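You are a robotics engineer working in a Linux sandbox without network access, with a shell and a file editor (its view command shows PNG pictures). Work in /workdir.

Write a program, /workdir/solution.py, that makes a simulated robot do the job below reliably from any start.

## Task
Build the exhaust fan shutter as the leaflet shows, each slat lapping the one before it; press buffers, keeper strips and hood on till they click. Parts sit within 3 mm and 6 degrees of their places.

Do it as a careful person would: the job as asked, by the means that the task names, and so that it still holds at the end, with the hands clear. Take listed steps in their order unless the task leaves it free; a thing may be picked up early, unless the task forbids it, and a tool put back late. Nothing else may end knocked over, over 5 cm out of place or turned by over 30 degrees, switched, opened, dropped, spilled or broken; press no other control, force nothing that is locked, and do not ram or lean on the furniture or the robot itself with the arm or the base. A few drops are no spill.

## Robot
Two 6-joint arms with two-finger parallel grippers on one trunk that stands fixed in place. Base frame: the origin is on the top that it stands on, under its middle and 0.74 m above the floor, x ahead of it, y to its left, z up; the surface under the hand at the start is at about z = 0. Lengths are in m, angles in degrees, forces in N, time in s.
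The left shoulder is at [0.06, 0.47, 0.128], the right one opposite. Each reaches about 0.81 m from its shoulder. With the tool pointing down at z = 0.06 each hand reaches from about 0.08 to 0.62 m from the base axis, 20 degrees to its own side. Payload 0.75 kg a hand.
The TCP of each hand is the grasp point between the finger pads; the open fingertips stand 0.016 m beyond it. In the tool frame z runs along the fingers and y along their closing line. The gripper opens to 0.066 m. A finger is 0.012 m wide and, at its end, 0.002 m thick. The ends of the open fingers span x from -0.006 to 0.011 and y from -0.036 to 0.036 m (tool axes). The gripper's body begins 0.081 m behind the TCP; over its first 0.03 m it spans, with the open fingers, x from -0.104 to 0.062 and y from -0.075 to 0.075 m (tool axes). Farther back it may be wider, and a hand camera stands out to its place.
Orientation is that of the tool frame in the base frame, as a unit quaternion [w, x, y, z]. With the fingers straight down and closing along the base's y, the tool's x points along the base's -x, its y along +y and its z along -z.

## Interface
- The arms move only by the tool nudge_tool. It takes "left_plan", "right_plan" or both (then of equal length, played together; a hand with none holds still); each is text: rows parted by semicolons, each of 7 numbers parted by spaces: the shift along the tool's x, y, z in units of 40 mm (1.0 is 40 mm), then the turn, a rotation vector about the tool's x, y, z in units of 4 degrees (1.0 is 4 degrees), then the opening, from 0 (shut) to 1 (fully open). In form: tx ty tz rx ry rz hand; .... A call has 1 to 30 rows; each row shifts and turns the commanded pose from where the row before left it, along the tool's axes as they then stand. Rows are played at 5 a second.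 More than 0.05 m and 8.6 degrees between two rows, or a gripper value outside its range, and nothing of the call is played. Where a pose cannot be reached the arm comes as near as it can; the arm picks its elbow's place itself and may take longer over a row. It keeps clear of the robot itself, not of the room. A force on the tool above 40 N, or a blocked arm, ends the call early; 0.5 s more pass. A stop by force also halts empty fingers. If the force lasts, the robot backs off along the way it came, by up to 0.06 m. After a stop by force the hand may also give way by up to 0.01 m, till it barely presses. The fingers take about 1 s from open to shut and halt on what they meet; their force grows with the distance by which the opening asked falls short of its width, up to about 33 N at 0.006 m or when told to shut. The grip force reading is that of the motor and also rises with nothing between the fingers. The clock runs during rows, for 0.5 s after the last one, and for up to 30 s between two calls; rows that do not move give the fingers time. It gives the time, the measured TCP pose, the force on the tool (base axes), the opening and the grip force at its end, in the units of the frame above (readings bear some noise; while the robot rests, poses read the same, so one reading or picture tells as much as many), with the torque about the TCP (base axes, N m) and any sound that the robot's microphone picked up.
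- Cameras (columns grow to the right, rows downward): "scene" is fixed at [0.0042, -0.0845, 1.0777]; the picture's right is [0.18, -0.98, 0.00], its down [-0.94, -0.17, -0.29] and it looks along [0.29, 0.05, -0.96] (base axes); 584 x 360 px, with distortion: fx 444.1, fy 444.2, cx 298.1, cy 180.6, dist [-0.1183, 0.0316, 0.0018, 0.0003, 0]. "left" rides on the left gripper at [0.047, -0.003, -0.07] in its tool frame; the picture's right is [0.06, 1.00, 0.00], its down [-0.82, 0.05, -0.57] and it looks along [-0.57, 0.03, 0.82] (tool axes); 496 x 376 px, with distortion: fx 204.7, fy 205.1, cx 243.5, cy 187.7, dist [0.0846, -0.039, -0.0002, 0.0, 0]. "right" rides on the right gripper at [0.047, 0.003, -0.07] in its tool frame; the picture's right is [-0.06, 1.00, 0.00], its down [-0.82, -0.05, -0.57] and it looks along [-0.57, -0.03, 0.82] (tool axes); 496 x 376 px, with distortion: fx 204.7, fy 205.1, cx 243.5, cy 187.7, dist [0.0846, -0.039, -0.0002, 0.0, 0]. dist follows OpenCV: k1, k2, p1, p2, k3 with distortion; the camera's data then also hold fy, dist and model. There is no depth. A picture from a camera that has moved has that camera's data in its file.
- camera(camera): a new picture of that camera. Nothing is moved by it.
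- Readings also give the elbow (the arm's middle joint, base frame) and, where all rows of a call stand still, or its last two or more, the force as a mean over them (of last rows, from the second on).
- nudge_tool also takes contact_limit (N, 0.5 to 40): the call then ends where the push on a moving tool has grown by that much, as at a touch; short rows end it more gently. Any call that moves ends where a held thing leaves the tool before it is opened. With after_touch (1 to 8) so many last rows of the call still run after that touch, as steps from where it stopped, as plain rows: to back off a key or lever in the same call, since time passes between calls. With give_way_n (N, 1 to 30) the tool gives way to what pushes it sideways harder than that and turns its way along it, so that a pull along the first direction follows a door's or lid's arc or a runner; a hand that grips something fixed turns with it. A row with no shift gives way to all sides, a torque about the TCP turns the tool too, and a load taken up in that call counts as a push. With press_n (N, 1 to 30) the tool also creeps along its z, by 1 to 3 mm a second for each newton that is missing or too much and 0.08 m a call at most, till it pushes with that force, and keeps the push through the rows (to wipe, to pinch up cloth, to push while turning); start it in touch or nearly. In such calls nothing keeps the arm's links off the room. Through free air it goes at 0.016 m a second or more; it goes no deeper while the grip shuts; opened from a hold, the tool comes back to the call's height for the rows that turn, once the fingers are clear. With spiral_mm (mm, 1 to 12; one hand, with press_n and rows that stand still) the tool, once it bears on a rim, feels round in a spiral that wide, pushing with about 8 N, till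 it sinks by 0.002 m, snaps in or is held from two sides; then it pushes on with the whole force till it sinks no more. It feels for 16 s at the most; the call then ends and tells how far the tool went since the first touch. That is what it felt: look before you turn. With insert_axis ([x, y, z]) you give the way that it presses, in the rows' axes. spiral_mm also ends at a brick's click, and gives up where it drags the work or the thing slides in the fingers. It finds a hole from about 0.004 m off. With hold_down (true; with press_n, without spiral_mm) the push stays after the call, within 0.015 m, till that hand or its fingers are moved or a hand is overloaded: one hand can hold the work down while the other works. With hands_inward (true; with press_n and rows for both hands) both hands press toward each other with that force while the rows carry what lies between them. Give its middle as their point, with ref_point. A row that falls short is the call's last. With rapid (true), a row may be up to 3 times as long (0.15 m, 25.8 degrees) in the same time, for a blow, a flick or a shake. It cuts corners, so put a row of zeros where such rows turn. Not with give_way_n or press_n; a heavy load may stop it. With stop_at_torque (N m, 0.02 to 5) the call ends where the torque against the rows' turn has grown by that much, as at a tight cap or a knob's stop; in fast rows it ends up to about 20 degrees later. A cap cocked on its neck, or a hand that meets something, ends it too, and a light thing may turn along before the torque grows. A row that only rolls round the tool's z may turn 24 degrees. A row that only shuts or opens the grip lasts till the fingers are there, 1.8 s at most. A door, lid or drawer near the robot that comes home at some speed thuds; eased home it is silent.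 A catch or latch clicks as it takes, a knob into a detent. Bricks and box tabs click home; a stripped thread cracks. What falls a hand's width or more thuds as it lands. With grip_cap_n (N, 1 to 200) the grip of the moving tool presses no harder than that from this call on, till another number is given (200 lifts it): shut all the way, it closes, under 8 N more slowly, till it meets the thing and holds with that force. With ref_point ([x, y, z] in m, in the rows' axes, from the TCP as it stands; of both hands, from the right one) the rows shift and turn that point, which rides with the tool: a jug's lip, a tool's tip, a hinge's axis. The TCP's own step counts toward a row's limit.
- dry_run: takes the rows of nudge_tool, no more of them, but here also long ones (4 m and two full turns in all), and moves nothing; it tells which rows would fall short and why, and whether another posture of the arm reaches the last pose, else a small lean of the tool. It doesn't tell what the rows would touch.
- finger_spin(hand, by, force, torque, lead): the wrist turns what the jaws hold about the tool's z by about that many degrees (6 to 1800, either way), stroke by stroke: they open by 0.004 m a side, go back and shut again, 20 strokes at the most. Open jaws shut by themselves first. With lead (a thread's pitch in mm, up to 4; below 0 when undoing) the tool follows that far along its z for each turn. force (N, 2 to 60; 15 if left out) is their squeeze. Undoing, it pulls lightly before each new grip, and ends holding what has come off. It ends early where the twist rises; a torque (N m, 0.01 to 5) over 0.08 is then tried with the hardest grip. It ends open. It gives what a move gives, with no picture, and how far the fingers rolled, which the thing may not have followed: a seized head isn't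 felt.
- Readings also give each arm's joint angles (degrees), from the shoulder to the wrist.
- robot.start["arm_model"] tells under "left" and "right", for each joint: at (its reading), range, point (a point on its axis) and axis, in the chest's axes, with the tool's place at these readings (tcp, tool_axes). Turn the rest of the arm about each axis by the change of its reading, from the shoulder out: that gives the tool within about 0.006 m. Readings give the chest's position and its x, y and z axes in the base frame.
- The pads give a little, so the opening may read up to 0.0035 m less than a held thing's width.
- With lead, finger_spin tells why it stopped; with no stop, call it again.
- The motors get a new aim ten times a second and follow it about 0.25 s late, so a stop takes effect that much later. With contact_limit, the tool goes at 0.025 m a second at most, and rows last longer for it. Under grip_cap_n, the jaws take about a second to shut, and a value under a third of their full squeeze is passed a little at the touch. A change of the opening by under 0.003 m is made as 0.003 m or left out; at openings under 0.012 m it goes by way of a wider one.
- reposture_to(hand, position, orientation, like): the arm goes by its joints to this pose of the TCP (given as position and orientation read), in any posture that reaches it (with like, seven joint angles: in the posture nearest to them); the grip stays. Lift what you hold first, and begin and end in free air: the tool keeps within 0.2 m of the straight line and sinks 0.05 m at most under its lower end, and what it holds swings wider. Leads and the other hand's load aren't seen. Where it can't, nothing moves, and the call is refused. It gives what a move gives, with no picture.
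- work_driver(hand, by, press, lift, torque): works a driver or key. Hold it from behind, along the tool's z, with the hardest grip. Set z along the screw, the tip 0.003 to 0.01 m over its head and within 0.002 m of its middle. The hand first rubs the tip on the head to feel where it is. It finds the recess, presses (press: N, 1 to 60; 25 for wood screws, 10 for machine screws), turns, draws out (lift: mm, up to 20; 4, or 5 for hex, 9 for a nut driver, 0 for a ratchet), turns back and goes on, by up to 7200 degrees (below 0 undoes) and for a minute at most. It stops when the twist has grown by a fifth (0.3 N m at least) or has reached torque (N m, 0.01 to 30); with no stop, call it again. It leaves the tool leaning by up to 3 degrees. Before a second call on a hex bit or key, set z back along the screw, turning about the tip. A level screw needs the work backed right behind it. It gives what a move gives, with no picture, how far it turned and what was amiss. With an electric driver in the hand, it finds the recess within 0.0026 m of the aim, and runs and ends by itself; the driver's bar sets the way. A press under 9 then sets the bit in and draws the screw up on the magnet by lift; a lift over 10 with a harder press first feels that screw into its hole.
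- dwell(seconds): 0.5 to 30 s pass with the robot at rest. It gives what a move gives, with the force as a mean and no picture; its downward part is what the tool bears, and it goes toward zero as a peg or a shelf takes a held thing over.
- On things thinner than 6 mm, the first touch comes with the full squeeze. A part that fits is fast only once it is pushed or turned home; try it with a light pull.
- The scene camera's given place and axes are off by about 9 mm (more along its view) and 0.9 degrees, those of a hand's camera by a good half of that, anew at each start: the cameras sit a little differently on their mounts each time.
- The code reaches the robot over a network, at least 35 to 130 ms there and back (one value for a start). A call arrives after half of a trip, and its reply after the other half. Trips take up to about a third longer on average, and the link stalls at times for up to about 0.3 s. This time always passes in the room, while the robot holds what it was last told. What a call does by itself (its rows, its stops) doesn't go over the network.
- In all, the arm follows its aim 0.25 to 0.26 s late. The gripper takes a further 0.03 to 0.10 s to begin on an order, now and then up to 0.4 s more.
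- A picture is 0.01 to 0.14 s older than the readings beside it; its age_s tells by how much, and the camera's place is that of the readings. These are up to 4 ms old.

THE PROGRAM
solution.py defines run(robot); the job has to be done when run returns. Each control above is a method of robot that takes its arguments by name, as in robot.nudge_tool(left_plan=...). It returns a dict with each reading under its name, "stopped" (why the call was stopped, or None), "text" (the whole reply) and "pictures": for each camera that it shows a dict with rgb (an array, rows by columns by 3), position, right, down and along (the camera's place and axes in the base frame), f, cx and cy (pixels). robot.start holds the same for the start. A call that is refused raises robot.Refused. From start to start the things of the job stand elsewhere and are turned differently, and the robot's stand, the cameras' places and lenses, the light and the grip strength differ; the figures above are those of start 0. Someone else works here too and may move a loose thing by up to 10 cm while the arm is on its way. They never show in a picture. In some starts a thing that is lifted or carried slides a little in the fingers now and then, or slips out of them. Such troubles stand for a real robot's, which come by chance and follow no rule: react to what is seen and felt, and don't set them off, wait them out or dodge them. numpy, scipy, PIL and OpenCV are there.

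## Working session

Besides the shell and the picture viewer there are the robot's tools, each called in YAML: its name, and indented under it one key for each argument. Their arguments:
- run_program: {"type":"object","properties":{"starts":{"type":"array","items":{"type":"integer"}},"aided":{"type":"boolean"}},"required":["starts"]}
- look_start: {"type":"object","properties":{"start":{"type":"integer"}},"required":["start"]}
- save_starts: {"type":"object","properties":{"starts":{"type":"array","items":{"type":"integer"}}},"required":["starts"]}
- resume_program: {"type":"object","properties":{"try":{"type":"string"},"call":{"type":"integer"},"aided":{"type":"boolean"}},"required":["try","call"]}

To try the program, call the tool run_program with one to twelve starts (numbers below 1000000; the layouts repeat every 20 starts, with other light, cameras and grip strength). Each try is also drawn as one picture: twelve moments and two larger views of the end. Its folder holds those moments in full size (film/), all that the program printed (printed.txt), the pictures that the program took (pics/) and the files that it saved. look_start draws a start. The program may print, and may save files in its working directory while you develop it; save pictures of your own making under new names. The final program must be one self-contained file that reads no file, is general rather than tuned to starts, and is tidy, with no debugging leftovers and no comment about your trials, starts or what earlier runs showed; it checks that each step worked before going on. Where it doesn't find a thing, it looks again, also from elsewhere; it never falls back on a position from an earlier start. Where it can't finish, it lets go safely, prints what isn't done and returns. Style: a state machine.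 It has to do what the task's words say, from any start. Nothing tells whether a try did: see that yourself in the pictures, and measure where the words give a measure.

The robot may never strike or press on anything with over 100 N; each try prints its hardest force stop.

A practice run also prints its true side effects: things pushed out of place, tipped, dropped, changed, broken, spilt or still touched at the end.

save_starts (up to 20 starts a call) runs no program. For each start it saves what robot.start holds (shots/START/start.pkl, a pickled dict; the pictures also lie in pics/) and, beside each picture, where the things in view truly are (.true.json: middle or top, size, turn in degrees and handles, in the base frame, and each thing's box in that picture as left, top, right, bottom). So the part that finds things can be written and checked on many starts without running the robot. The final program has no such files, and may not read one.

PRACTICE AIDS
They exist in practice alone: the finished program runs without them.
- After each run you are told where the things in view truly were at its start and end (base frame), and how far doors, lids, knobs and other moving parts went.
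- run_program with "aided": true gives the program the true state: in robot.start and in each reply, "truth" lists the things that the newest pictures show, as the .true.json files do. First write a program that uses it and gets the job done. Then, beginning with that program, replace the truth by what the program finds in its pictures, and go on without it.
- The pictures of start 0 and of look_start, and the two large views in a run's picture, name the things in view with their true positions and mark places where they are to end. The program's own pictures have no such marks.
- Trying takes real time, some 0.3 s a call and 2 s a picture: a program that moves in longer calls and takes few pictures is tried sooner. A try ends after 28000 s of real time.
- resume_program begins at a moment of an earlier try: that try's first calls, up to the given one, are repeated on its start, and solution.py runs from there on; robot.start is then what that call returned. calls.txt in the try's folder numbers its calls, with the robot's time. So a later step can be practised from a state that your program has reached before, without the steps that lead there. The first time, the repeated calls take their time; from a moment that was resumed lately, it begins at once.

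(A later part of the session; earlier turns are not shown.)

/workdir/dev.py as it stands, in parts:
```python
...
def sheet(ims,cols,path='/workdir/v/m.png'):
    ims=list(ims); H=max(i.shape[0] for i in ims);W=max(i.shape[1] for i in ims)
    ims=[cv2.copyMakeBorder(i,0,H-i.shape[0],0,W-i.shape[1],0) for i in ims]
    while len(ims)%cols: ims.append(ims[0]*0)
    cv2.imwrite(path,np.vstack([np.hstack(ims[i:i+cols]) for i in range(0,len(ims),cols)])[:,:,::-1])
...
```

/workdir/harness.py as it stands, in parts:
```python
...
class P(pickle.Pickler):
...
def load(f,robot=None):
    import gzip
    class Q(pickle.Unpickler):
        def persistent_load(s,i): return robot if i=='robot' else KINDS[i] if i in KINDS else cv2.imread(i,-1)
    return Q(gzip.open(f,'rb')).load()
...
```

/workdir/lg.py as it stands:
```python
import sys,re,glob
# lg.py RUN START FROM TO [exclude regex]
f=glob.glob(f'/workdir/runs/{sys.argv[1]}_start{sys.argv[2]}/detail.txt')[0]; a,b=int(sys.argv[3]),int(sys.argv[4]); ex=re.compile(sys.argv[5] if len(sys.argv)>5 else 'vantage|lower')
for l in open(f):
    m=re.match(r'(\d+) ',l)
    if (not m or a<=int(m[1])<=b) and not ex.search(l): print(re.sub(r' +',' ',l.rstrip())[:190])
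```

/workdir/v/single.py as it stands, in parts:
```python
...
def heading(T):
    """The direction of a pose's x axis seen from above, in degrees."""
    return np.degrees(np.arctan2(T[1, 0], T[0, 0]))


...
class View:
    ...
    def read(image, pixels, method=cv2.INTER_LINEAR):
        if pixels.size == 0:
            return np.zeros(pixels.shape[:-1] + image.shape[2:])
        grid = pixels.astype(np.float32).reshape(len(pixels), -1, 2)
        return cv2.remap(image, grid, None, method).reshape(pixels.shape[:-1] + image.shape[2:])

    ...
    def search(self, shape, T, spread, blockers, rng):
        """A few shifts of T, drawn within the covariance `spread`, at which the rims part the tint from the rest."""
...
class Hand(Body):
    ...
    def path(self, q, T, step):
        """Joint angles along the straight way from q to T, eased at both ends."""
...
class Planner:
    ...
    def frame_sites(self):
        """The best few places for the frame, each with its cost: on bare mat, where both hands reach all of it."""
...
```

View /workdir/v/m.png

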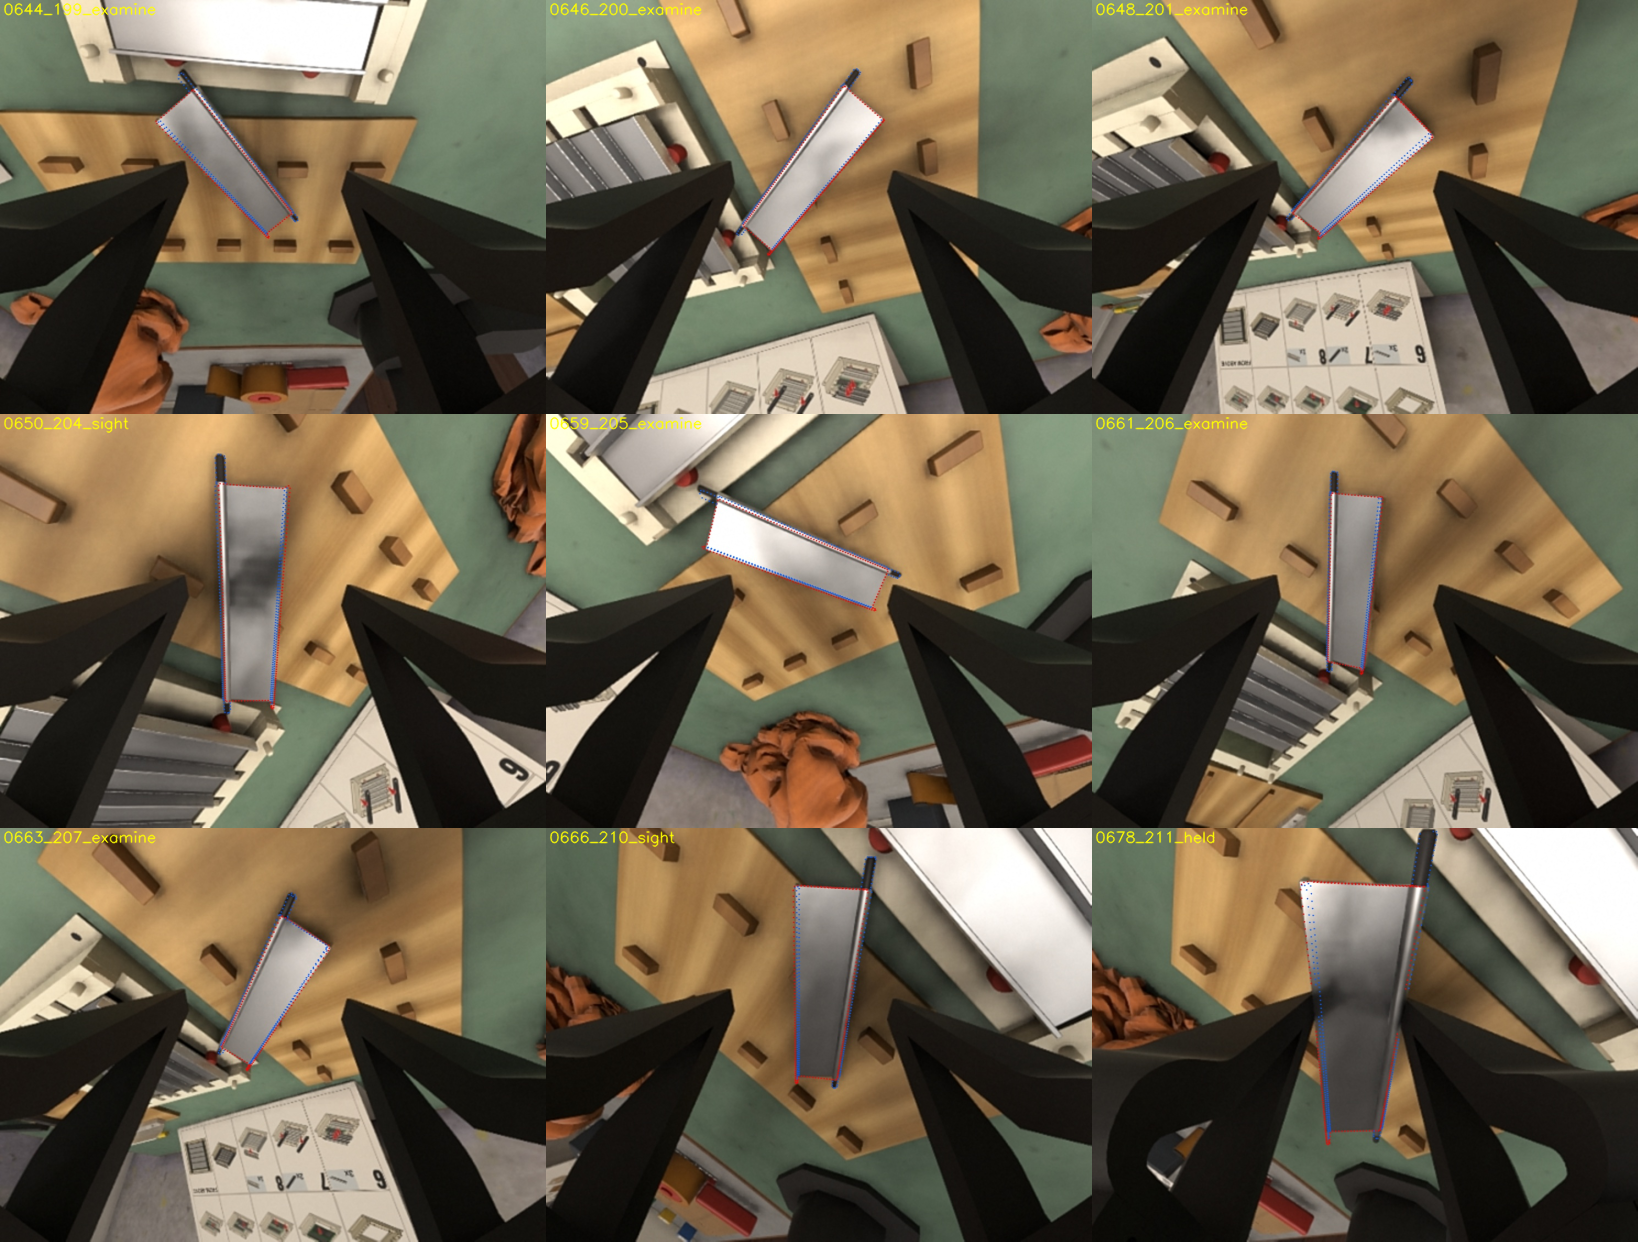

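```bash
cd /workdir && python lg.py 029 1 225 330 'vantage|lower|sight frame' | cut -c1-170 | head -70; echo ------; python lg.py 029 8 555 625 'vantage|lower|sight frame' | cut -c1-220 | head -70
```

```text
230 held W0.94 m0.96 w0.89 c0.94 s0.2 n41 [-0. -0. 0.1 0.1 -0.1 0. ]
230 off [[0.5, -1.5, 11.8]]
237 held W0.93 m0.95 w0.88 c0.95 s1.0 n41 [-0. -0.1 0. -1.3 0. 0. ]
237 off [[0.0, 0.8, 7.5]]
244 held W0.96 m0.98 w0.95 c0.94 s0.6 n42 [-0. -0. 0. -0.1 -0.2 0. ]
244 off [[1.6, 2.2, 8.6]]
248 held W0.81 m0.83 w0.65 c0.98 s2.3 n44 [-0.1 -0.6 0.4 -2.9 0.4 0.1]
248 slid W0.94 m0.94 w0.91 c0.96 s0.6 n44 [ 0.4 4.2 -6.8 -10.9 1.5 0.3]
248 off [[-0.3, -5.6, -0.6]]
252 held W0.85 m0.87 w0.81 c0.88 s2.1 n44 [ 0.4 0.9 -0.8 -0.2 -0.2 -0. ]
252 off [[0.3, -0.6, 10.1]]
260 held W0.89 m0.91 w0.85 c0.91 s1.0 n44 [-0.2 0. -0.2 -0.7 0.2 0. ]
260 off [[-0.1, 0.0, -0.0]]
260 STATE release buffer 2 t=408.5 real=662
261 press 12 [ 0.5 -0.6 1.9] [310.31 99.7 39.53]
262 press 20 [ 1.6 3.4 14. ] [310.12 99.42 39.22]
263 press 28 [ 0.9 1.6 14.5] [309.14 93.91 28.95]
264 press 36 [ 1.4 2.9 23.5] [308.89 90.35 25.29]
267 STATE check buffer 2 t=421.1 real=686
269 seated W0.14 m0.25 w0.09 c0.00 s1.5 n36 [-2.1 0.6 0.5 0.3 0. 0. ]
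271 seated W0.09 m0.14 w0.09 c0.00 s1.6 n34 [-2.3 -0.4 0.5 -0.3 0.2 0. ]
271 PRINT buffer, check: it is not on its seat
271 STATE recover buffer 2 t=427.9 real=696
273 STATE find buffer 2 t=431.1 real=698
273 leads []
277 examine buffer 0.888 0 [52. 78. 85. 90. 60.] W0.90 m0.92 w0.91 c0.90 s1.8 n64
279 examine buffer 0.894 0 [84. 98. 85. 95. 0.] W0.95 m0.99 w0.98 c0.86 s1.6 n12
279 sight buffer W0.90 m0.92 w0.91 c0.90 s2.7 n62 [ 0.7 6.2 -12.3 1.6 -0.6 0.2]
282 sight buffer W0.92 m0.96 w0.95 c0.80 s0.9 n35 [-0.2 -0.7 -0.6 0.6 -0.1 -0.2]
285 sight buffer W0.85 m0.92 w0.90 c0.76 s3.1 n65 [-0.6 -0.3 1.1 2.6 -0.5 0.4]
285 hollow {1: np.float32(-0.102797516), -1: np.float32(0.05786369)}
285 check [[2.0, 28.6, -5.2]] 87.2 False
285 STATE pick buffer 2 t=463.9 real=742
285 pick left 15.3 1 0 35 0 0.013
287 sight buffer W0.91 m0.92 w0.90 c0.91 s1.3 n58 [-0.7 -0.4 -1.3 0.2 -0.1 -0.4]
291 PRINT buffer, pick: something is in the fingers' way
291 STATE recover buffer 2 t=473.6 real=756
293 STATE find buffer 2 t=476.6 real=761
293 leads []
295 examine buffer 0.892 0 [50. 65. 82. 90. 64.] W0.90 m0.93 w0.90 c0.90 s2.4 n67
297 examine buffer 0.913 0 [61. 81. 79. 89. 77.] W0.89 m0.94 w0.92 c0.85 s2.9 n55
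297 sight buffer W0.90 m0.94 w0.93 c0.82 s1.7 n60 [-0.4 -0.5 0.7 1.6 0.1 0.1]
300 sight buffer W0.91 m0.96 w0.93 c0.79 s0.5 n35 [-0.1 -0.4 0.1 -0.2 0. -0.3]
303 sight buffer W0.86 m0.93 w0.90 c0.74 s2.3 n63 [-0.4 -1.2 1.1 1.3 -0.2 0.3]
303 hollow {1: np.float32(0.022799734), -1: np.float32(-0.0110423025)}
303 check [[1.5, 16.5, -4.4]] 93.8 False
303 STATE pick buffer 2 t=500.5 real=796
303 pick left 16.2 -1 0 -40 0 0.013
305 sight buffer W0.89 m0.95 w0.92 c0.77 s1.6 n74 [ 0.2 -0.5 -0.1 2.5 -0.3 0.8]
310 grip 10.8 11.9
312 held W0.92 m0.97 w0.96 c0.86 s2.5 n39 [ 0. -0. 1.4 -0.3 0.1 -0.3]
312 STATE route buffer 2 t=512.9 real=815
312 route inf 13.8
312 STATE set_down buffer 2 t=512.9 real=815
312 parking 3.24 [[-0.82 0. -0.57 0.38] [ 0. 1. 0. 0.38] [ 0.57 0. -0.82 0.02] [ 0. 0. 0. 1. ]]
324 STATE find buffer 2 t=534.7 real=981
324 leads []
326 examine buffer 0.855 0 [96. 70. 69. 76. 65.] W0.96 m0.99 w0.98 c0.88 s0.9 n65
328 examine buffer 0.845 0 [95. 71. 67. 70. 63.] W0.95 m0.98 w0.98 c0.87 s0.8 n63
328 sight buffer W0.96 m0.98 w0.98 c0.88 s0.4 n63 [ 0.1 0.3 0.4 0.3 -0.1 -0.2]
330 sight buffer W0.96 m0.99 w0.98 c0.90 s0.3 n65 [-0.1 -0. -0.4 0. 0.1 -0.4]
330 hollow {1: np.float32(-0.014165542)}
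330 check [[-21.0, -268.0, -17.3]] 0.616 False
330 STATE pick buffer 2 t=547.0 real=1030
330 pick left 1.04e-47 1 0 0 0 0.013
------
556 examine hood 0.767 90 [62. 63. 78. 75. 93. 72. 66. 67.] W0.93 m0.95 w0.85 c0.99 s1.1 n185
556 sight hood W0.89 m0.89 w0.76 c1.00 s0.5 n197 [ 0.1 -0.4 0.4 0.1 0.2 -0. ]
556 check [[-207.9, 167.4, -14.4], [-118.5, 257.4, -13.7]] 119 False
556 STATE pick hood 10 t=905.4 real=1480
556 pick right 14.7 1 0.034 28 12 0.013
558 sight hood W0.92 m0.95 w0.84 c0.97 s0.5 n243 [-0.1 0.3 0.2 0. -0.2 0.1]
568 grip 35.8 37.5
570 held W0.89 m0.93 w0.77 c0.94 s0.6 n273 [ 2.5 -0.4 4.4 0.6 16.3 0.4]
570 STATE route hood 10 t=928.0 real=1514
570 route inf 11.3
570 STATE hand_over hood 10 t=928.0 real=1514
570 meeting 8 (array([[-0.87, -0.49, -0. , 0.32], [ 0.3 , -0.53, 0.79, 0.16], [-0.39, 0.69, 0.61, 0.13], [ 0. , 0. , 0. , 1. ]]), array([[ 1. , 0. , 0. , 0.02], [ 0. , -1. , 0. , 0. ], [ 0. 
573 held W0.89 m0.91 w0.82 c0.90 s0.3 n279 [-0. 0.1 0. -0.3 0.2 -0.1]
576 sight hood W0.77 m0.85 w0.61 c0.80 s0.5 n206 [ 0.1 -0. -0.1 -1.1 -0.2 0.3]
579 ! stopped in row 2 (left hand): the arm was blocked (hand on the other arm); the commanded pose is now the measured one stopped in row 2 (left hand): the arm was blocked (hand on the oth
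579 PRINT hood, hand_over: the left arm was stopped: stopped in row 2 (left hand): the arm was blocked (hand on the other arm); the commanded pose is now the measured one
579 STATE recover hood 10 t=949.9 real=1557
584 STATE route hood 10 t=959.6 real=1572
584 route inf 11.3
584 STATE hand_over hood 10 t=959.6 real=1573
584 meeting 8.12 (array([[-0.87, -0.49, -0. , 0.32], [ 0.3 , -0.53, 0.79, -0.16], [-0.39, 0.69, 0.61, 0.13], [ 0. , 0. , 0. , 1. ]]), array([[ 1. , 0. , 0. , 0.02], [ 0. , -1. , 0. , 0. ], [
586 held W0.88 m0.88 w0.79 c0.99 s0.4 n284 [ 0.1 -0.1 0.1 -0.3 0.3 0.2]
589 sight hood W0.94 m0.96 w0.93 c0.91 s0.5 n193 [-0.9 -1.7 0. -0.6 0.1 -0. ]
591 grip 0 18
591 PRINT hood, hand_over: the fingers did not close on it as they should
591 STATE recover hood 10 t=974.2 real=1600
596 STATE set_down hood 10 t=984.8 real=1617
596 parking 4.38 [[-0.88 0. -0.47 0.29] [-0.05 0.99 0.09 -0.2 ] [ 0.47 0.1 -0.88 0.03] [ 0. 0. 0. 1. ]]
605 STATE find hood 10 t=999.5 real=1636
605 leads [(0.45, [0.653, 0.332]), (0.4, [0.443, -0.409]), (0.38, [0.485, -0.121]), (0.28, [0.653, -0.19])]
607 examine hood 0.63 0 [73. 50. 63. 99. 59. 99. 62. 57.] W0.99 m1.00 w0.99 c1.00 s1.6 n175
609 examine hood 0.811 0 [62. 52. 66. 89. 63. 88. 65. 60.] W0.89 m0.94 w0.86 c0.85 s1.6 n209
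609 sight hood W0.90 m0.94 w0.85 c0.85 s0.6 n212 [-0.2 -0.1 0.1 -0.7 0.2 0. ]
609 check [[-41.3, 169.8, -6.6], [-41.2, 168.6, -6.3]] 105 False
609 STATE pick hood 10 t=1012.2 real=1654
609 pick right 9.23 -1 0.046 0 0 0.013
611 sight hood W0.86 m0.90 w0.84 c0.81 s0.5 n220 [-0.1 -0.1 0. -0.3 0.1 -0.1]
622 grip 36 37.5
624 held W0.87 m0.90 w0.80 c0.89 s0.7 n215 [ 0.2 2. 4.3 -15.6 -0.2 -0.5]
624 STATE route hood 10 t=1036.6 real=1686
624 route inf 8.51
624 STATE hand_over hood 10 t=1036.6 real=1686
624 meeting 0.345 (array([[-1. , -0.01, -0. , 0.25], [ 0.01, -0.6 , 0.8 , 0.16], [-0.01, 0.8 , 0.6 , 0.13], [ 0. , 0. , 0. , 1. ]]), array([[ 1. , 0. , 0. , 0.03], [ 0. , -1. , 0. , 0. ], [ 
```

```bash
cd /workdir && python lg.py 029 2 225 345 'vantage|lower|sight frame' | cut -c1-170 | head -70; echo ------; python lg.py 029 5 190 260 'vantage|lower|sight frame' | cut -c1-220 | head -40
```

```text
226 examine buffer 0.91 0 [98. 81. 70. 71. 73.] W0.98 m0.99 w0.98 c0.98 s1.0 n67
228 examine buffer 0.902 0 [97. 61. 70. 76. 68.] W0.97 m0.99 w0.98 c0.91 s0.7 n69
228 sight buffer W0.96 m0.98 w0.98 c0.91 s0.3 n71 [-0. -0. 0. -0.1 0.1 1.2]
230 sight buffer W0.96 m0.98 w0.98 c0.91 s0.4 n63 [-0.4 0.1 0.2 0.1 0.1 -0.1]
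230 hollow {1: np.float32(-0.006253983)}
230 check [[-104.2, 448.4, -9.2]] 0.706 False
230 STATE pick buffer 1 t=434.5 real=645
230 pick right 2.17 1 0 20 0 0.013
233 sight buffer W0.98 m0.99 w0.98 c0.96 s1.0 n50 [-0.5 -0.1 -0.9 -0.1 0.1 -0.4]
238 grip 10.9 11.8
240 held W0.90 m0.93 w0.85 c0.95 s2.1 n32 [-0.4 -0.2 0.4 1.8 0.6 -0. ]
240 STATE route buffer 1 t=453.8 real=673
240 route 1.14 12.1
240 STATE insert buffer 1 t=453.8 real=673
241 ! stopped in row 10 (right hand): the held thing left the tool; the commanded pose is now the measured one stopped in row 10 (right hand): the held thing left the too
241 PRINT buffer, insert: the right arm was stopped: stopped in row 10 (right hand): the held thing left the tool; the commanded pose is now the measured one
241 STATE recover buffer 1 t=456.7 real=678
243 STATE find buffer 1 t=459.6 real=682
243 leads [(0.82, [0.208, -0.43])]
247 examine buffer 0.839 0 [93. 76. 80. 76. 66.] W0.93 m0.97 w0.96 c0.83 s1.6 n60
249 examine buffer 0.675 0 [95. 80. 80. 80. 78.] W0.95 m0.99 w0.99 c0.87 s1.4 n33
249 sight buffer W0.93 m0.97 w0.97 c0.82 s1.5 n54 [-0.8 -0.8 5.5 -0.8 -0.2 -3.8]
251 sight buffer W0.97 m0.99 w0.99 c0.92 s0.5 n41 [ 0.3 -0.1 -0.6 0. -0. -0.2]
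251 hollow {1: np.float32(-0.013259309)}
251 check [[63.4, 545.9, -20.0]] 0.671 False
251 STATE pick buffer 1 t=477.2 real=708
251 pick right 2.19 -1 0 20 0 0.013
253 sight buffer W0.97 m0.99 w0.98 c0.95 s0.8 n48 [ 0.2 -0.1 0.2 -0.7 -0.1 -1.2]
261 grip 11 12
263 held W0.82 m0.87 w0.81 c0.77 s2.0 n35 [ 0.3 -0.4 1. -0.3 1. 0. ]
263 STATE route buffer 1 t=491.6 real=730
263 route 0.799 12.1
263 STATE insert buffer 1 t=491.6 real=730
265 held W0.88 m0.91 w0.88 c0.82 s0.9 n36 [ 0. -0.2 0.2 -0.4 0.1 0. ]
265 off [[-1.9, 4.7, 19.2]]
274 held W0.88 m0.91 w0.90 c0.82 s0.9 n37 [-0.1 0. 0.4 0.5 0.5 -0. ]
274 off [[0.4, 0.2, 10.5]]
286 held W0.88 m0.92 w0.89 c0.80 s0.9 n36 [ 0.2 0.2 0.1 -0.2 -0.1 -0. ]
286 off [[0.2, -0.1, 2.4]]
286 STATE release buffer 1 t=518.0 real=782
287 press 12 [-0.3 -1.5 4.7] [219.88 107.38 37.35]
288 ! None heard: snap
288 press 20 [ 1.7 3.2 10. ] [219.8 107.15 36.06]
291 STATE check buffer 1 t=526.4 real=797
293 seated W0.96 m0.98 w0.97 c0.90 s0.6 n31 [-0.4 0.5 0.6 -0.1 -0.2 -0. ]
293 check [[0.0, -0.0, -0.0]] 0 True
293 STATE next_part buffer 2 t=529.0 real=802
293 STATE find buffer 2 t=529.0 real=802
293 leads []
293 PRINT buffer, find: not found
293 STATE recover buffer 2 t=529.0 real=803
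295 STATE survey buffer 2 t=533.4 real=807
317 STATE find buffer 2 t=569.6 real=859
317 leads [(0.95, [0.398, -0.22]), (0.34, [0.47, 0.472]), (0.33, [0.484, 0.418])]
320 examine buffer 0.918 0 [62. 91. 93. 87. 72.] W0.93 m0.95 w0.90 c0.97 s1.9 n66
322 examine buffer 0.922 0 [73. 96. 97. 79. 80.] W0.97 m0.99 w0.98 c0.97 s1.5 n63
322 sight buffer W0.92 m0.94 w0.88 c0.97 s2.0 n68 [ 0.2 -0. -0.7 -1. 1.7 -1.1]
325 sight buffer W0.71 m0.77 w0.66 c0.66 s1.7 n66 [-1.4 -0.5 -1. -0.1 0.3 0.3]
327 sight buffer W0.87 m0.88 w0.81 c0.91 s1.2 n52 [ 0.6 -0.1 -0.3 0.5 -0.6 0.5]
327 hollow {1: np.float32(1.0754255), -1: np.float32(-0.012981568)}
327 check [[-68.8, 346.9, -3.7]] 88.8 False
327 STATE pick buffer 2 t=599.4 real=896
327 pick right 16 1 0 0 0 0.013
329 sight buffer W0.96 m0.97 w0.97 c0.95 s1.0 n62 [ 0.2 -0.7 1.4 0.3 -0.4 -0.7]
336 grip 11.2 12
338 held W0.89 m0.93 w0.88 c0.84 s0.4 n26 [-0.1 0.1 -0.3 -0. -0. -0. ]
338 STATE route buffer 2 t=615.3 real=917
338 route inf 16
338 STATE set_down buffer 2 t=615.3 real=917
338 parking 4.02 [[-1. 0. 0. 0.39] [ 0. 1. 0. -0.22] [ 0. 0. -1. 0.03] [ 0. 0. 0. 1. ]]
------
193 held W0.92 m0.96 w0.95 c0.81 s0.2 n38 [ 0. 0. 0.1 -0. -0.1 -0. ]
193 off [[0.4, -0.0, 9.5]]
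200 held W0.93 m0.97 w0.95 c0.86 s0.2 n38 [-0. 0. 0. -0.1 -0.1 0. ]
200 off [[-0.1, -0.2, 1.8]]
200 STATE release buffer 1 t=342.2 real=530
201 press 12 [-2. -3.1 6.1] [237.61 116.94 36.76]
202 ! None heard: snap
202 press 20 [-0.3 1.8 11.7] [237.59 117.02 35.23]
205 STATE check buffer 1 t=350.3 real=547
207 seated W0.96 m0.98 w0.98 c0.90 s0.5 n29 [-0.2 0.4 0.7 -0.1 0. 0. ]
207 check [[-0.0, 0.0, -0.0]] 0 True
207 STATE next_part buffer 2 t=353.1 real=552
207 STATE find buffer 2 t=353.1 real=552
207 leads [(0.83, [0.2, -0.158])]
209 examine buffer 0.902 0 [96. 72. 71. 83. 78.] W0.96 m0.98 w0.96 c0.95 s1.0 n65
211 PRINT buffer, find: not found
211 STATE recover buffer 2 t=363.6 real=570
213 STATE survey buffer 2 t=366.6 real=573
234 STATE find buffer 2 t=395.3 real=618
234 leads [(0.8, [0.232, -0.232]), (0.41, [0.426, 0.416]), (0.29, [0.414, 0.474])]
237 examine buffer 0.91 0 [99. 71. 77. 81. 76.] W0.99 m0.99 w0.99 c0.97 s0.7 n66
239 examine buffer 0.907 0 [99. 79. 75. 71. 70.] W0.99 m0.99 w0.99 c0.97 s0.8 n66
239 sight buffer W0.98 m0.99 w0.99 c0.97 s1.0 n66 [ 0.6 0.6 -1.3 0.2 0.3 -0.4]
241 sight buffer W0.99 m0.99 w0.99 c0.98 s0.5 n67 [-0.1 0.1 0.4 -0.1 0.2 0.5]
241 hollow {1: np.float32(-0.00475618)}
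241 check [[82.8, 356.1, -9.5]] 0.124 False
241 STATE pick buffer 2 t=411.4 real=640
241 pick right 2.45 -1 0 28 0 0.013
243 sight buffer W0.97 m0.98 w0.98 c0.94 s0.7 n43 [-0.3 0.1 -0.7 0. 0.1 0.3]
249 grip 11 11.9
251 held W0.87 m0.90 w0.82 c0.89 s1.5 n29 [-0. -0.2 -0.8 0.3 -0.1 -0. ]
251 STATE route buffer 2 t=424.5 real=661
251 route 0.582 12
251 STATE insert buffer 2 t=424.5 real=661
253 held W0.80 m0.83 w0.76 c0.87 s3.0 n29 [ 0.2 -0.5 1.9 0. 0.1 -0.1]
253 off [[0.5, 1.9, 30.4]]
259 held W0.85 m0.91 w0.81 c0.81 s1.0 n29 [ 0.1 -0. 0.6 -0.2 0. -0. ]
259 off [[0.1, -0.4, 10.1]]
```

```bash
cd /workdir && python lg.py 029 1 205 261 'vantage|sight frame' | cut -c1-150 | head -70; python - <<'EOF'
import cv2,glob,numpy as np
from dev import sheet
ims=[]
for p in ['0230_*held','0237_*held','0244_*held','0248_*held','0248_*slid','0252_*held','0260_*held','0269_*seated']:
    f=sorted(glob.glob('/workdir/runs/029_start1/dbg/'+p+'.jpg'))[0]
    im=cv2.imread(f)[:,:,::-1][200:520,330:650]; im=cv2.resize(im,None,fx=1.3,fy=1.3).copy(); cv2.putText(im,f.split('/')[-1][:-4],(3,14),0,0.5,(255,255,0),1); ims.append(im)
sheet(ims,4)
EOF
```

```text
205 examine buffer 0.888 0 [97. 83. 74. 83. 72.] W0.97 m0.97 w0.97 c0.97 s1.3 n59
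205 sight buffer W0.95 m0.97 w0.94 c0.95 s0.6 n63 [-0.2 -0.5 -0.5 -0.1 0.1 -0.4]
207 sight buffer W0.97 m0.98 w0.98 c0.95 s0.6 n65 [ 0.1 -0.1 -0.6 0.2 0.2 -0.4]
207 hollow {1: np.float32(-0.005021583)}
207 check [[114.9, 382.7, -18.9]] 0.209 False
207 STATE pick buffer 2 t=346.5 real=547
207 pick right 2.81 1 0 -20 0 0.013
210 sight buffer W0.67 m0.77 w0.50 c0.66 s1.1 n71 [-0.1 1.4 0.5 0.3 -0. 0.1]
212 lower 9.57 [-0.49 0.31 9.57 -0.2 0.05 -0.04] F [0.9 0.4 1.3]
213 lower 5.06 [-1.21 -0.2 5.04 -0.69 0.4 -0.08] F [-0.1 0.4 0.1]
214 lower 0.959 [-0.82 -0.08 0.94 -1.02 0.5 -0.04] F [-0.4 -0.7 2.3]
215 lower 0.787 [-0.95 -0.06 0.76 -1.01 0.61 -0.04] F [-2.2 -2.2 8.5]
217 grip 10.8 11.9
219 held W0.93 m0.97 w0.92 c0.89 s1.5 n41 [ 0.1 0.4 0.8 1. -0.8 0. ]
219 STATE route buffer 2 t=366.4 real=581
219 route 0.27 12.1
219 STATE insert buffer 2 t=366.4 real=581
221 held W0.92 m0.95 w0.86 c0.94 s0.8 n41 [-0. -0.4 0.1 0.4 -0.1 -0. ]
221 off [[1.6, 0.5, 26.6]]
230 held W0.94 m0.96 w0.89 c0.94 s0.2 n41 [-0. -0. 0.1 0.1 -0.1 0. ]
230 off [[0.5, -1.5, 11.8]]
237 held W0.93 m0.95 w0.88 c0.95 s1.0 n41 [-0. -0.1 0. -1.3 0. 0. ]
237 off [[0.0, 0.8, 7.5]]
244 held W0.96 m0.98 w0.95 c0.94 s0.6 n42 [-0. -0. 0. -0.1 -0.2 0. ]
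244 off [[1.6, 2.2, 8.6]]
245 lower 7.22 [ 0.19 -0.39 7.22 -1.35 0.08 0.1 ] F [-1.7 -4.7 -0.1]
246 lower 6.3 [ 0.65 0.9 6.3 -1.27 0.03 0.03] F [-3.2 -8.1 2.4]
247 lower 6.31 [ 0.96 2.59 6.32 -0.6 0.26 -0.4 ] F [-0.6 -3.9 6. ]
248 held W0.81 m0.83 w0.65 c0.98 s2.3 n44 [-0.1 -0.6 0.4 -2.9 0.4 0.1]
248 slid W0.94 m0.94 w0.91 c0.96 s0.6 n44 [ 0.4 4.2 -6.8 -10.9 1.5 0.3]
248 off [[-0.3, -5.6, -0.6]]
252 held W0.85 m0.87 w0.81 c0.88 s2.1 n44 [ 0.4 0.9 -0.8 -0.2 -0.2 -0. ]
252 off [[0.3, -0.6, 10.1]]
253 lower 9.52 [ 1.02 -0.1 9.51 -0.03 -0.6 -0.02] F [ 1.9 4.8 -0.2]
254 lower 6.96 [ 0.23 -0.49 6.91 0.26 -0.22 -0.49] F [ 1.9 3.7 -1.5]
255 lower 7.38 [ 0.41 0.06 7.28 0.49 -0.36 -0.37] F [ 0.9 3.4 -1.3]
256 lower 3.18 [-0.87 -0.54 3.01 0.86 0.05 -0.76] F [ 2.6 4.3 -1.7]
257 lower 3.32 [-1.01 0.01 3.09 1.18 -0.07 -0.62] F [ 1.5 4.7 -0.4]
258 lower 1.6 [-0.62 -0.55 1.36 1.22 -0.35 -0.55] F [ 1.4 3.6 -0.9]
259 lower 0.106 [-0.11 -0.43 -0.23 1.62 -0.75 -0.55] F [ 1.8 3.6 -1. ]
260 held W0.89 m0.91 w0.85 c0.91 s1.0 n44 [-0.2 0. -0.2 -0.7 0.2 0. ]
260 off [[-0.1, 0.0, -0.0]]
260 STATE release buffer 2 t=408.5 real=662
261 press 12 [ 0.5 -0.6 1.9] [310.31 99.7 39.53]
```

View /workdir/v/m.png

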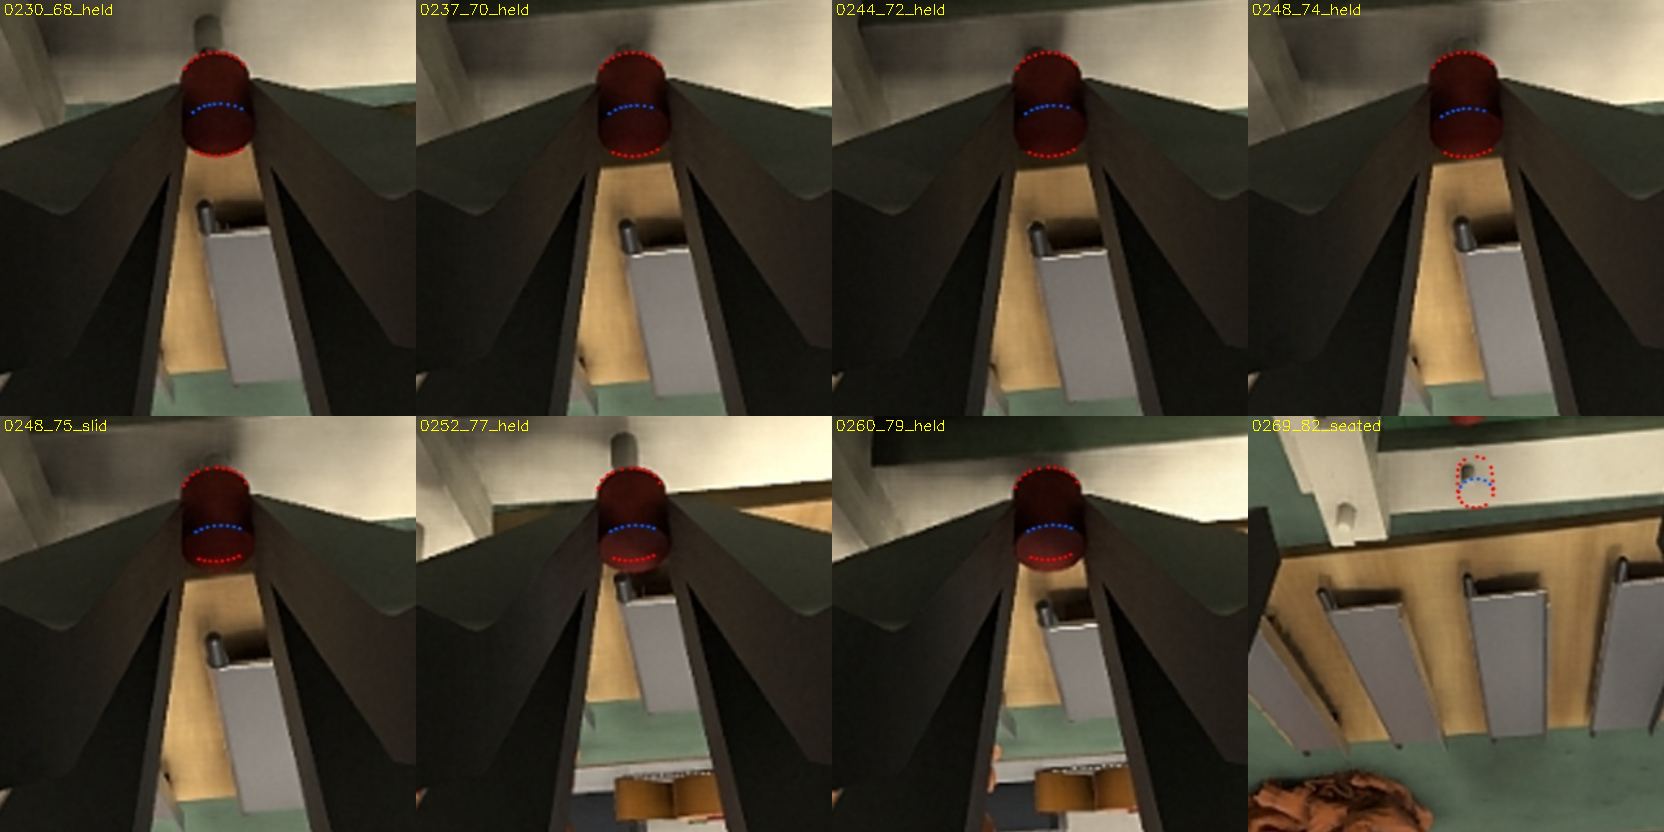

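```bash
cd /workdir && for s in 3 6; do echo == $s; awk '/STATE find hood/{f=1} f' runs/029_start$s/detail.txt | grep -v -E 'vantage|lower|sight frame|  off|press ' | sed 's/  */ /g' | cut -c1-150 | head -75; done
```

```text
== 3
576 STATE find hood 10 t=906.8 real=1450
576 leads [(0.66, [0.542, -0.196]), (0.47, [0.542, -0.01]), (0.46, [0.5, -0.355]), (0.3, [0.503, -0.196]), (0.28, [0.518, 0.212]), (0.28, [0.491, -0.2
579 examine hood 0.709 0 [58. 32. 52. 95. 49. 96. 68. 43.] W0.96 m0.96 w0.94 c0.99 s1.2 n273
582 examine hood 0.717 0 [63. 57. 82. 85. 79. 92. 66. 67.] W0.92 m0.93 w0.87 c0.98 s1.7 n147
582 sight hood W0.91 m0.92 w0.84 c0.98 s0.6 n147 [ 0.1 -0. 0. 0.2 -0.3 0.1]
582 check [[-265.1, 164.0, -9.5], [-265.0, 167.1, -9.6]] 112 False
582 STATE pick hood 10 t=931.4 real=1485
582 pick right 10.9 1 0.046 -20 0 0.013
584 sight hood W0.93 m0.94 w0.89 c0.96 s0.9 n193 [ 0.3 -0.5 -0.5 -0.2 -0.1 -0. ]
596 grip 35.9 37.3
598 held W0.93 m0.93 w0.87 c0.99 s0.3 n168 [ 0.3 0.2 0. -0.1 0.1 0.4]
598 STATE route hood 10 t=950.7 real=1515
598 route inf 8.43
598 STATE hand_over hood 10 t=950.7 real=1515
598 meeting 0.77 (array([[-0.93, 0.37, -0. , 0.32], [-0.21, -0.53, 0.82, -0.16], [ 0.3 , 0.77, 0.57, 0.13], [ 0. , 0. , 0. , 1. ]]), array([[-1. , 0. 
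600 held W0.78 m0.79 w0.65 c0.93 s2.2 n180 [ 0.1 0.7 0.6 -2.8 -0.9 0.8]
603 sight hood W0.88 m0.91 w0.86 c0.85 s0.6 n230 [ 1.1 -1.4 0.9 -0.4 0.4 -0.7]
606 grip 16.9 18
610 held W0.87 m0.91 w0.84 c0.85 s1.4 n300 [ 0.3 2.6 0.9 0.2 -0.1 0.3]
610 STATE route hood 10 t=977.9 real=1566
610 route 1.7 12.1
610 STATE insert hood 10 t=977.9 real=1566
612 held W0.88 m0.89 w0.77 c0.96 s0.1 n298 [-0. 0.1 0.1 0.1 -0.1 -0. ]
621 held W0.88 m0.89 w0.78 c0.96 s0.3 n302 [-0.1 -0.1 -0.2 -0.2 0.1 -0.1]
633 held W0.86 m0.86 w0.76 c0.96 s0.1 n307 [-0. -0. -0. 0.1 0.2 -0.1]
633 STATE release hood 10 t=1002.5 real=1616
641 STATE check hood 10 t=1016.2 real=1653
643 seated W0.91 m0.90 w0.86 c0.99 s1.1 n306 [-0.2 0.4 0.9 -0.1 0.8 -0.2]
643 check [[0.2, -0.5, 1.5], [0.2, -0.3, 0.3]] 0.789 False
643 STATE press_home hood 10 t=1018.7 real=1657
653 ! None heard: snap
655 STATE check hood 10 t=1046.2 real=1704
657 seated W0.89 m0.86 w0.82 c1.00 s0.7 n327 [ 0.1 0. 0.7 -0.5 -0.1 0.1]
657 check [[0.0, 0.0, 0.0], [0.0, 0.0, 0.0]] 0 True
657 STATE next_part hood 11 t=1048.1 real=1708
== 6
630 STATE find hood 10 t=1034.3 real=1687
630 leads [(0.65, [0.491, -0.253]), (0.46, [0.452, -0.412]), (0.46, [0.491, 0.002]), (0.31, [0.647, -0.196]), (0.27, [0.461, -0.364])]
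632 examine hood 0.631 168 [70. 67. 93. 69. 91. 68. 54. 74.] W0.93 m0.91 w0.91 c0.99 s1.5 n163
634 examine hood 0.741 168 [61. 50. 91. 63. 90. 63. 57. 72.] W0.91 m0.94 w0.83 c0.96 s1.9 n208
634 sight hood W0.91 m0.93 w0.82 c0.96 s0.9 n208 [ 0.3 -0.2 0.4 -0.4 0.9 0.4]
634 check [[-186.7, 227.7, -12.1], [-183.5, 251.5, -10.2]] 108 False
634 STATE pick hood 10 t=1046.0 real=1708
634 pick right 10.1 -1 0.046 10 0 0.013
637 sight hood W0.90 m0.91 w0.83 c0.96 s0.9 n220 [-0.1 -0.4 0.6 -0.2 0.5 0.2]
648 grip 36 37.4
650 held W0.77 m0.80 w0.57 c0.94 s1.3 n241 [-0.6 1.5 0.5 -0.6 0.4 -1.3]
650 STATE route hood 10 t=1076.6 real=1750
650 route inf 8.69
650 STATE hand_over hood 10 t=1076.6 real=1750
650 meeting 2.07 (array([[-0.98, 0.18, -0. , 0.32], [-0.1 , -0.57, 0.81, 0.16], [ 0.14, 0.8 , 0.58, 0.13], [ 0. , 0. , 0. , 1. ]]), array([[ 1. , 0. ,
654 ! stopped in row 10 (right hand): the held thing left the tool; the commanded pose is now the measured one stopped in row 10 (right hand): the hel
654 PRINT hood, hand_over: the right arm was stopped: stopped in row 10 (right hand): the held thing left the tool; the commanded pose is now the meas
654 STATE recover hood 10 t=1100.4 real=1785
656 STATE find hood 10 t=1103.3 real=1787
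656 leads [(0.46, [0.452, -0.412]), (0.46, [0.491, 0.002]), (0.32, [0.647, -0.196]), (0.27, [0.653, -0.403]), (0.27, [0.461, -0.364])]
658 examine hood 0.408 66 [66. 60. 80. 62. 69. 70. 56. 38.] W0.80 m0.87 w0.70 c0.94 s4.2 n158
660 examine hood 0.631 66 [55. 51. 69. 60. 65. 48. 63. 94.] W0.69 m0.78 w0.49 c0.88 s3.9 n138
662 examine hood 0.666 66 [47. 47. 57. 44. 55. 45. 48. 61.] W0.57 m0.57 w0.41 c0.86 s3.7 n210
662 sight hood W0.72 m0.77 w0.47 c0.88 s1.5 n138 [-0.4 -1. -0.3 0.7 -0.2 0.1]
662 sight hood W0.64 m0.68 w0.49 c0.73 s1.1 n212 [-0.1 -0.2 0. 0.5 0.3 0.3]
662 check [[-85.9, 69.6, -15.9], [26.6, 156.7, -15.4]] 87.6 False
662 STATE pick hood 10 t=1120.9 real=1816
662 pick right 9.23 -1 0.046 0 0 0.013
664 sight hood W0.63 m0.70 w0.40 c0.75 s0.9 n149 [-0.1 -0.6 0.2 0.3 -0.2 0.1]
673 grip 35.1 36.4
675 held W0.67 m0.72 w0.44 c0.82 s0.4 n160 [ 0.2 0. -0.6 -0.3 -0.7 -0.2]
675 STATE route hood 10 t=1144.2 real=1845
675 route inf 8.59
675 STATE hand_over hood 10 t=1144.2 real=1845
675 meeting 1.81 (array([[-0.98, 0.02, -0.17, 0.25], [-0.14, -0.71, 0.69, 0.16], [-0.11, 0.7 , 0.7 , 0.13], [ 0. , 0. , 0. , 1. ]]), array([[ 0.98, 0.
677 held W0.71 m0.75 w0.50 c0.85 s0.4 n159 [-0.2 0.3 -0.1 -0. 0.1 0.1]
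680 sight hood W0.79 m0.81 w0.74 c0.83 s2.2 n193 [-1.4 -2.9 -5.3 2.6 2.2 -1.4]
682 grip 17.4 18
687 held W0.56 m0.57 w0.27 c0.91 s3.1 n251 [-0.7 5.6 1.2 1.9 -2.9 -0. ]
687 slid W0.72 m0.71 w0.54 c0.96 s1.8 n292 [ -1.2 -0.8 8. -10.5 -0.3 -1.3]
687 STATE route hood 10 t=1175.4 real=1891
687 route inf 13.1
687 STATE set_down hood 10 t=1175.4 real=1891
687 parking 0.776 [[-0.98 0. -0.17 0.2 ] [-0.02 0.99 0.1 0.21] [ 0.17 0.1 -0.98 0.03] [ 0. 0. 0. 1. ]]
694 STATE find hood 10 t=1189.2 real=1914
694 leads [(0.46, [0.452, -0.412]), (0.46, [0.491, 0.002]), (0.31, [0.647, -0.196]), (0.27, [0.461, -0.364])]
696 examine hood 0.599 174 [55. 92. 67. 57. 67. 61. 55. 58.] W0.92 m0.96 w0.94 c0.95 s3.4 n205
698 examine hood 0.801 174 [64. 70. 47. 46. 49. 53. 37. 43.] W0.70 m0.68 w0.61 c0.93 s2.8 n257
698 sight hood W0.90 m0.91 w0.82 c0.97 s0.8 n185 [ 0.3 -0.2 -0.1 0.5 -0.3 0. ]
698 check [[-72.6, -240.5, -19.3], [105.0, -260.0, -12.0]] 22.7 False
698 STATE pick hood 10 t=1200.3 real=1934
698 pick left 1.23 1 0.024 0 12 0.013
700 sight hood W0.89 m0.92 w0.79 c0.93 s0.8 n226 [ 0.3 -0. -0.3 0.2 0.1 0. ]
715 grip 16.8 19.5
717 held W0.88 m0.89 w0.78 c0.96 s1.0 n297 [ 0.3 -0.6 -0.4 2.3 0.9 -0. ]
717 STATE route hood 10 t=1225.9 real=1969
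717 route 2.21 12.5
717 STATE insert hood 10 t=1225.9 real=1969
720 held W0.89 m0.88 w0.83 c0.98 s1.3 n293 [-0.1 0.2 -1. 1.2 3.1 0.2]
729 held W0.90 m0.90 w0.81 c0.98 s0.5 n293 [ 0. 0.2 -0.3 0.3 -0.2 -0. ]
733 held W0.89 m0.88 w0.81 c0.99 s0.7 n289 [-0.2 0.6 0.5 1.1 0.6 -0. ]
742 held W0.85 m0.86 w0.77 c0.98 s2.2 n286 [ 0.1 -0.7 -1.6 -1. 0.9 -0. ]
749 held W0.91 m0.91 w0.85 c0.98 s0.2 n287 [-0. 0. 0.2 0.1 -0.1 0. ]
756 held W0.90 m0.90 w0.81 c0.99 s1.0 n284 [-0.1 -0.2 0.7 -0.4 0.4 0.1]
760 held W0.90 m0.91 w0.82 c0.98 s0.7 n287 [ 0.2 0.3 -0.9 0.5 -0.6 -0.1]
767 held W0.90 m0.89 w0.85 c0.98 s0.5 n285 [-0.1 0.1 0.3 0.2 0.3 0. ]
773 held W0.89 m0.88 w0.81 c0.99 s1.1 n283 [-0.3 1. 1. 1.9 0.5 -0. ]
778 held W0.92 m0.93 w0.85 c0.99 s1.4 n285 [ 0.2 -0.6 -0.4 -1. -0.5 -0. ]
783 held W0.90 m0.89 w0.84 c0.98 s1.3 n287 [ 0.2 -0.5 -0.5 -1. -0.4 0.1]
790 held W0.92 m0.91 w0.85 c0.98 s0.1 n288 [-0. -0. -0.1 -0. -0. 0. ]
797 held W0.91 m0.90 w0.84 c0.99 s0.4 n287 [-0. 0.3 0.4 0.5 -0.1 0.1]
797 STATE release hood 10 t=1313.4 real=2190
805 STATE check hood 10 t=1327.0 real=2245
807 seated W0.90 m0.92 w0.79 c1.00 s1.3 n247 [-0.3 -0.4 0.8 -0.9 -0.5 -0.3]
807 check [[0.4, 0.1, 0.5], [0.4, 0.6, 1.2]] 1.08 False
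```

```bash
cd /workdir && cat > slips.py <<'EOF'
import glob,pickle,re,os,numpy as np
tot=0
for d in sorted(glob.glob('runs/*')):
    if not os.path.exists(d+'/moves.pkl') or not os.path.exists(d+'/detail.txt'): continue
    txt=open(d+'/detail.txt').read()
    if 'resumed' in open(d+'/printed.txt').read()[:200]: pass
    m=pickle.load(open(d+'/moves.pkl','rb'))
    grips=[int(x) for x in re.findall(r'^(\d+)\s+grip',txt,re.M)]
    tot+=len(grips)
    T={n:o['t'] for n,k,o in m}
    for n,k,o in m:
        if o.get('stopped') and 'held thing' in o['stopped']:
            side='left' if 'left_plan' in k else 'right'
            g=max([x for x in grips if x<=n],default=None)
            st=re.findall(r'^%d PRINT (.*?):'%n,txt,re.M)
            print(d[5:],n,st,'grip#',grips.index(g) if g else None,'of',len(grips),'dt %.1f'%(o['t']-T.get(g,0)),np.round(o[side+'_position'],3),re.search(r'row \d+',o['stopped'])[0],'of',k[side+'_plan'].count(';')+1)
print(tot)
EOF
python slips.py
```

```text
024_start18 135 ['hood, set_down'] grip# 2 of 3 dt 10.4 [0.133 0.195 0.028] row 2 of 2
025_start3 112 ['hood, pick'] grip# 1 of 6 dt 1.6 [ 0.492 -0.199  0.074] row 6 of 7
026_start12 565 ['hood, hand_over'] grip# 11 of 12 dt 9.0 [ 0.209 -0.155  0.161] row 27 of 27
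026_start17 233 ['slat, insert'] grip# 4 of 19 dt 5.8 [0.321 0.183 0.092] row 11 of 20
026_start17 363 ['slat, pick'] grip# 8 of 19 dt 2.0 [0.332 0.317 0.088] row 7 of 7
026_start18 522 ['keeper strip, insert'] grip# 10 of 13 dt 4.4 [ 0.259 -0.196  0.104] row 8 of 19
029_start1 509 ['slat, pick'] grip# 10 of 17 dt 1.7 [0.188 0.283 0.082] row 6 of 7
029_start1 527 ['slat, insert'] grip# 11 of 17 dt 5.6 [0.212 0.106 0.087] row 14 of 24
029_start1 640 ['slat, insert'] grip# 15 of 17 dt 4.3 [0.238 0.192 0.095] row 7 of 30
029_start2 241 ['buffer, insert'] grip# 5 of 18 dt 4.9 [ 0.305 -0.136  0.09 ] row 10 of 21
029_start6 654 ['hood, hand_over'] grip# 15 of 19 dt 25.8 [ 0.304 -0.15   0.145] row 10 of 30
248
```

```bash
cd /workdir && python - <<'EOF'
from harness import *
import glob
for s in (1,2,6):
    f=sorted(glob.glob(f'runs/029_start{s}/ck/*_pick.pkl'))[0]
    job,_=load(f)
    print(s,[(round(c,2),P[:2,3].round(3).tolist(),round(heading(P))) for c,P in job.plan.frame_sites()])
EOF
python lg.py 029 1 55 110 'vantage|lower' | cut -c1-150 | head -40
```

```text
1 [(np.float64(1.69), [0.265, 0.03], 174), (np.float64(1.74), [0.265, 0.04], 174), (np.float64(1.93), [0.265, 0.04], 180), (np.float64(1.99), [0.265, 0.035], 180), (np.float64(2.0), [0.255, 0.04], 174), (np.float64(2.08), [0.255, 0.04], 180)]
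2 [(np.float64(1.2), [0.265, 0.04], -174), (np.float64(1.39), [0.275, 0.045], 174), (np.float64(1.42), [0.275, 0.045], 180), (np.float64(1.43), [0.265, 0.045], 180), (np.float64(1.46), [0.275, 0.04], 174), (np.float64(1.55), [0.295, 0.04], -174)]
6 [(np.float64(0.68), [0.275, 0.045], -174), (np.float64(0.71), [0.275, 0.045], 180), (np.float64(0.75), [0.275, 0.055], -174), (np.float64(0.8), [0.285, 0.045], -174), (np.float64(0.8), [0.265, 0.045], 180), (np.float64(0.85), [0.285, 0.04], -174)]
66 grip 21.6 21.9
68 held W0.84 m0.84 w0.70 c0.98 s0.5 n196 [ 0.2 0.5 -1.5 1.1 -0. 0.3]
68 STATE route frame 0 t=140.0 real=208
68 route 2.81 12.1
68 STATE set_down frame 0 t=140.0 real=208
84 STATE find frame 0 t=167.6 real=246
84 leads [(0.27, [0.338, -0.229])]
86 examine frame 0.585 174 [91. 51. 72. 52.] W0.91 m0.91 w0.87 c0.97 s0.6 n628
88 examine frame 0.653 174 [91. 47. 69. 49.] W0.91 m0.91 w0.84 c0.99 s1.0 n712
88 sight frame W0.91 m0.90 w0.87 c0.97 s1.1 n628 [ 0.2 0. -0.7 0.1 -0. -0. ]
88 STATE calibrate frame 0 t=178.4 real=264
90 sight frame W0.92 m0.92 w0.86 c0.98 s0.7 n854 [-0.1 -0.2 0.4 0.1 0. 0.1]
92 sight frame W0.93 m0.93 w0.89 c0.96 s0.3 n585 [ 0.1 0.2 -0.1 0. -0. -0. ]
95 sight frame W0.93 m0.93 w0.86 c1.00 s0.7 n625 [ 0.2 0.4 -0.2 0.1 -0.1 -0. ]
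97 sight frame W0.94 m0.93 w0.89 c0.99 s1.0 n758 [ 1.2 0.5 0.1 0.1 -0.1 0. ]
97 STATE find insect screen 0 t=200.5 real=291
97 leads [(0.62, [0.32, -0.211])]
99 examine insect screen 0.694 90 [87. 68.] W0.87 m0.93 w0.89 c0.73 s1.0 n489
101 examine insect screen 0.643 90 [82. 65.] W0.82 m0.91 w0.82 c0.64 s1.1 n457
101 sight insect screen W0.82 m0.91 w0.82 c0.64 s0.5 n457 [ 0.4 -0.3 -0.2 0.2 -0.1 0. ]
101 check [[-68.9, 108.5, 11.9], [-85.8, 369.9, 12.0]] 0.233 False
101 STATE pick insect screen 0 t=210.9 real=305
101 pick right 1 -1 0.018 10 0 0.013
103 sight insect screen W0.84 m0.92 w0.83 c0.68 s0.5 n485 [ 0.6 0.4 0.2 0.1 -0. -0. ]
110 grip 10.8 12
```

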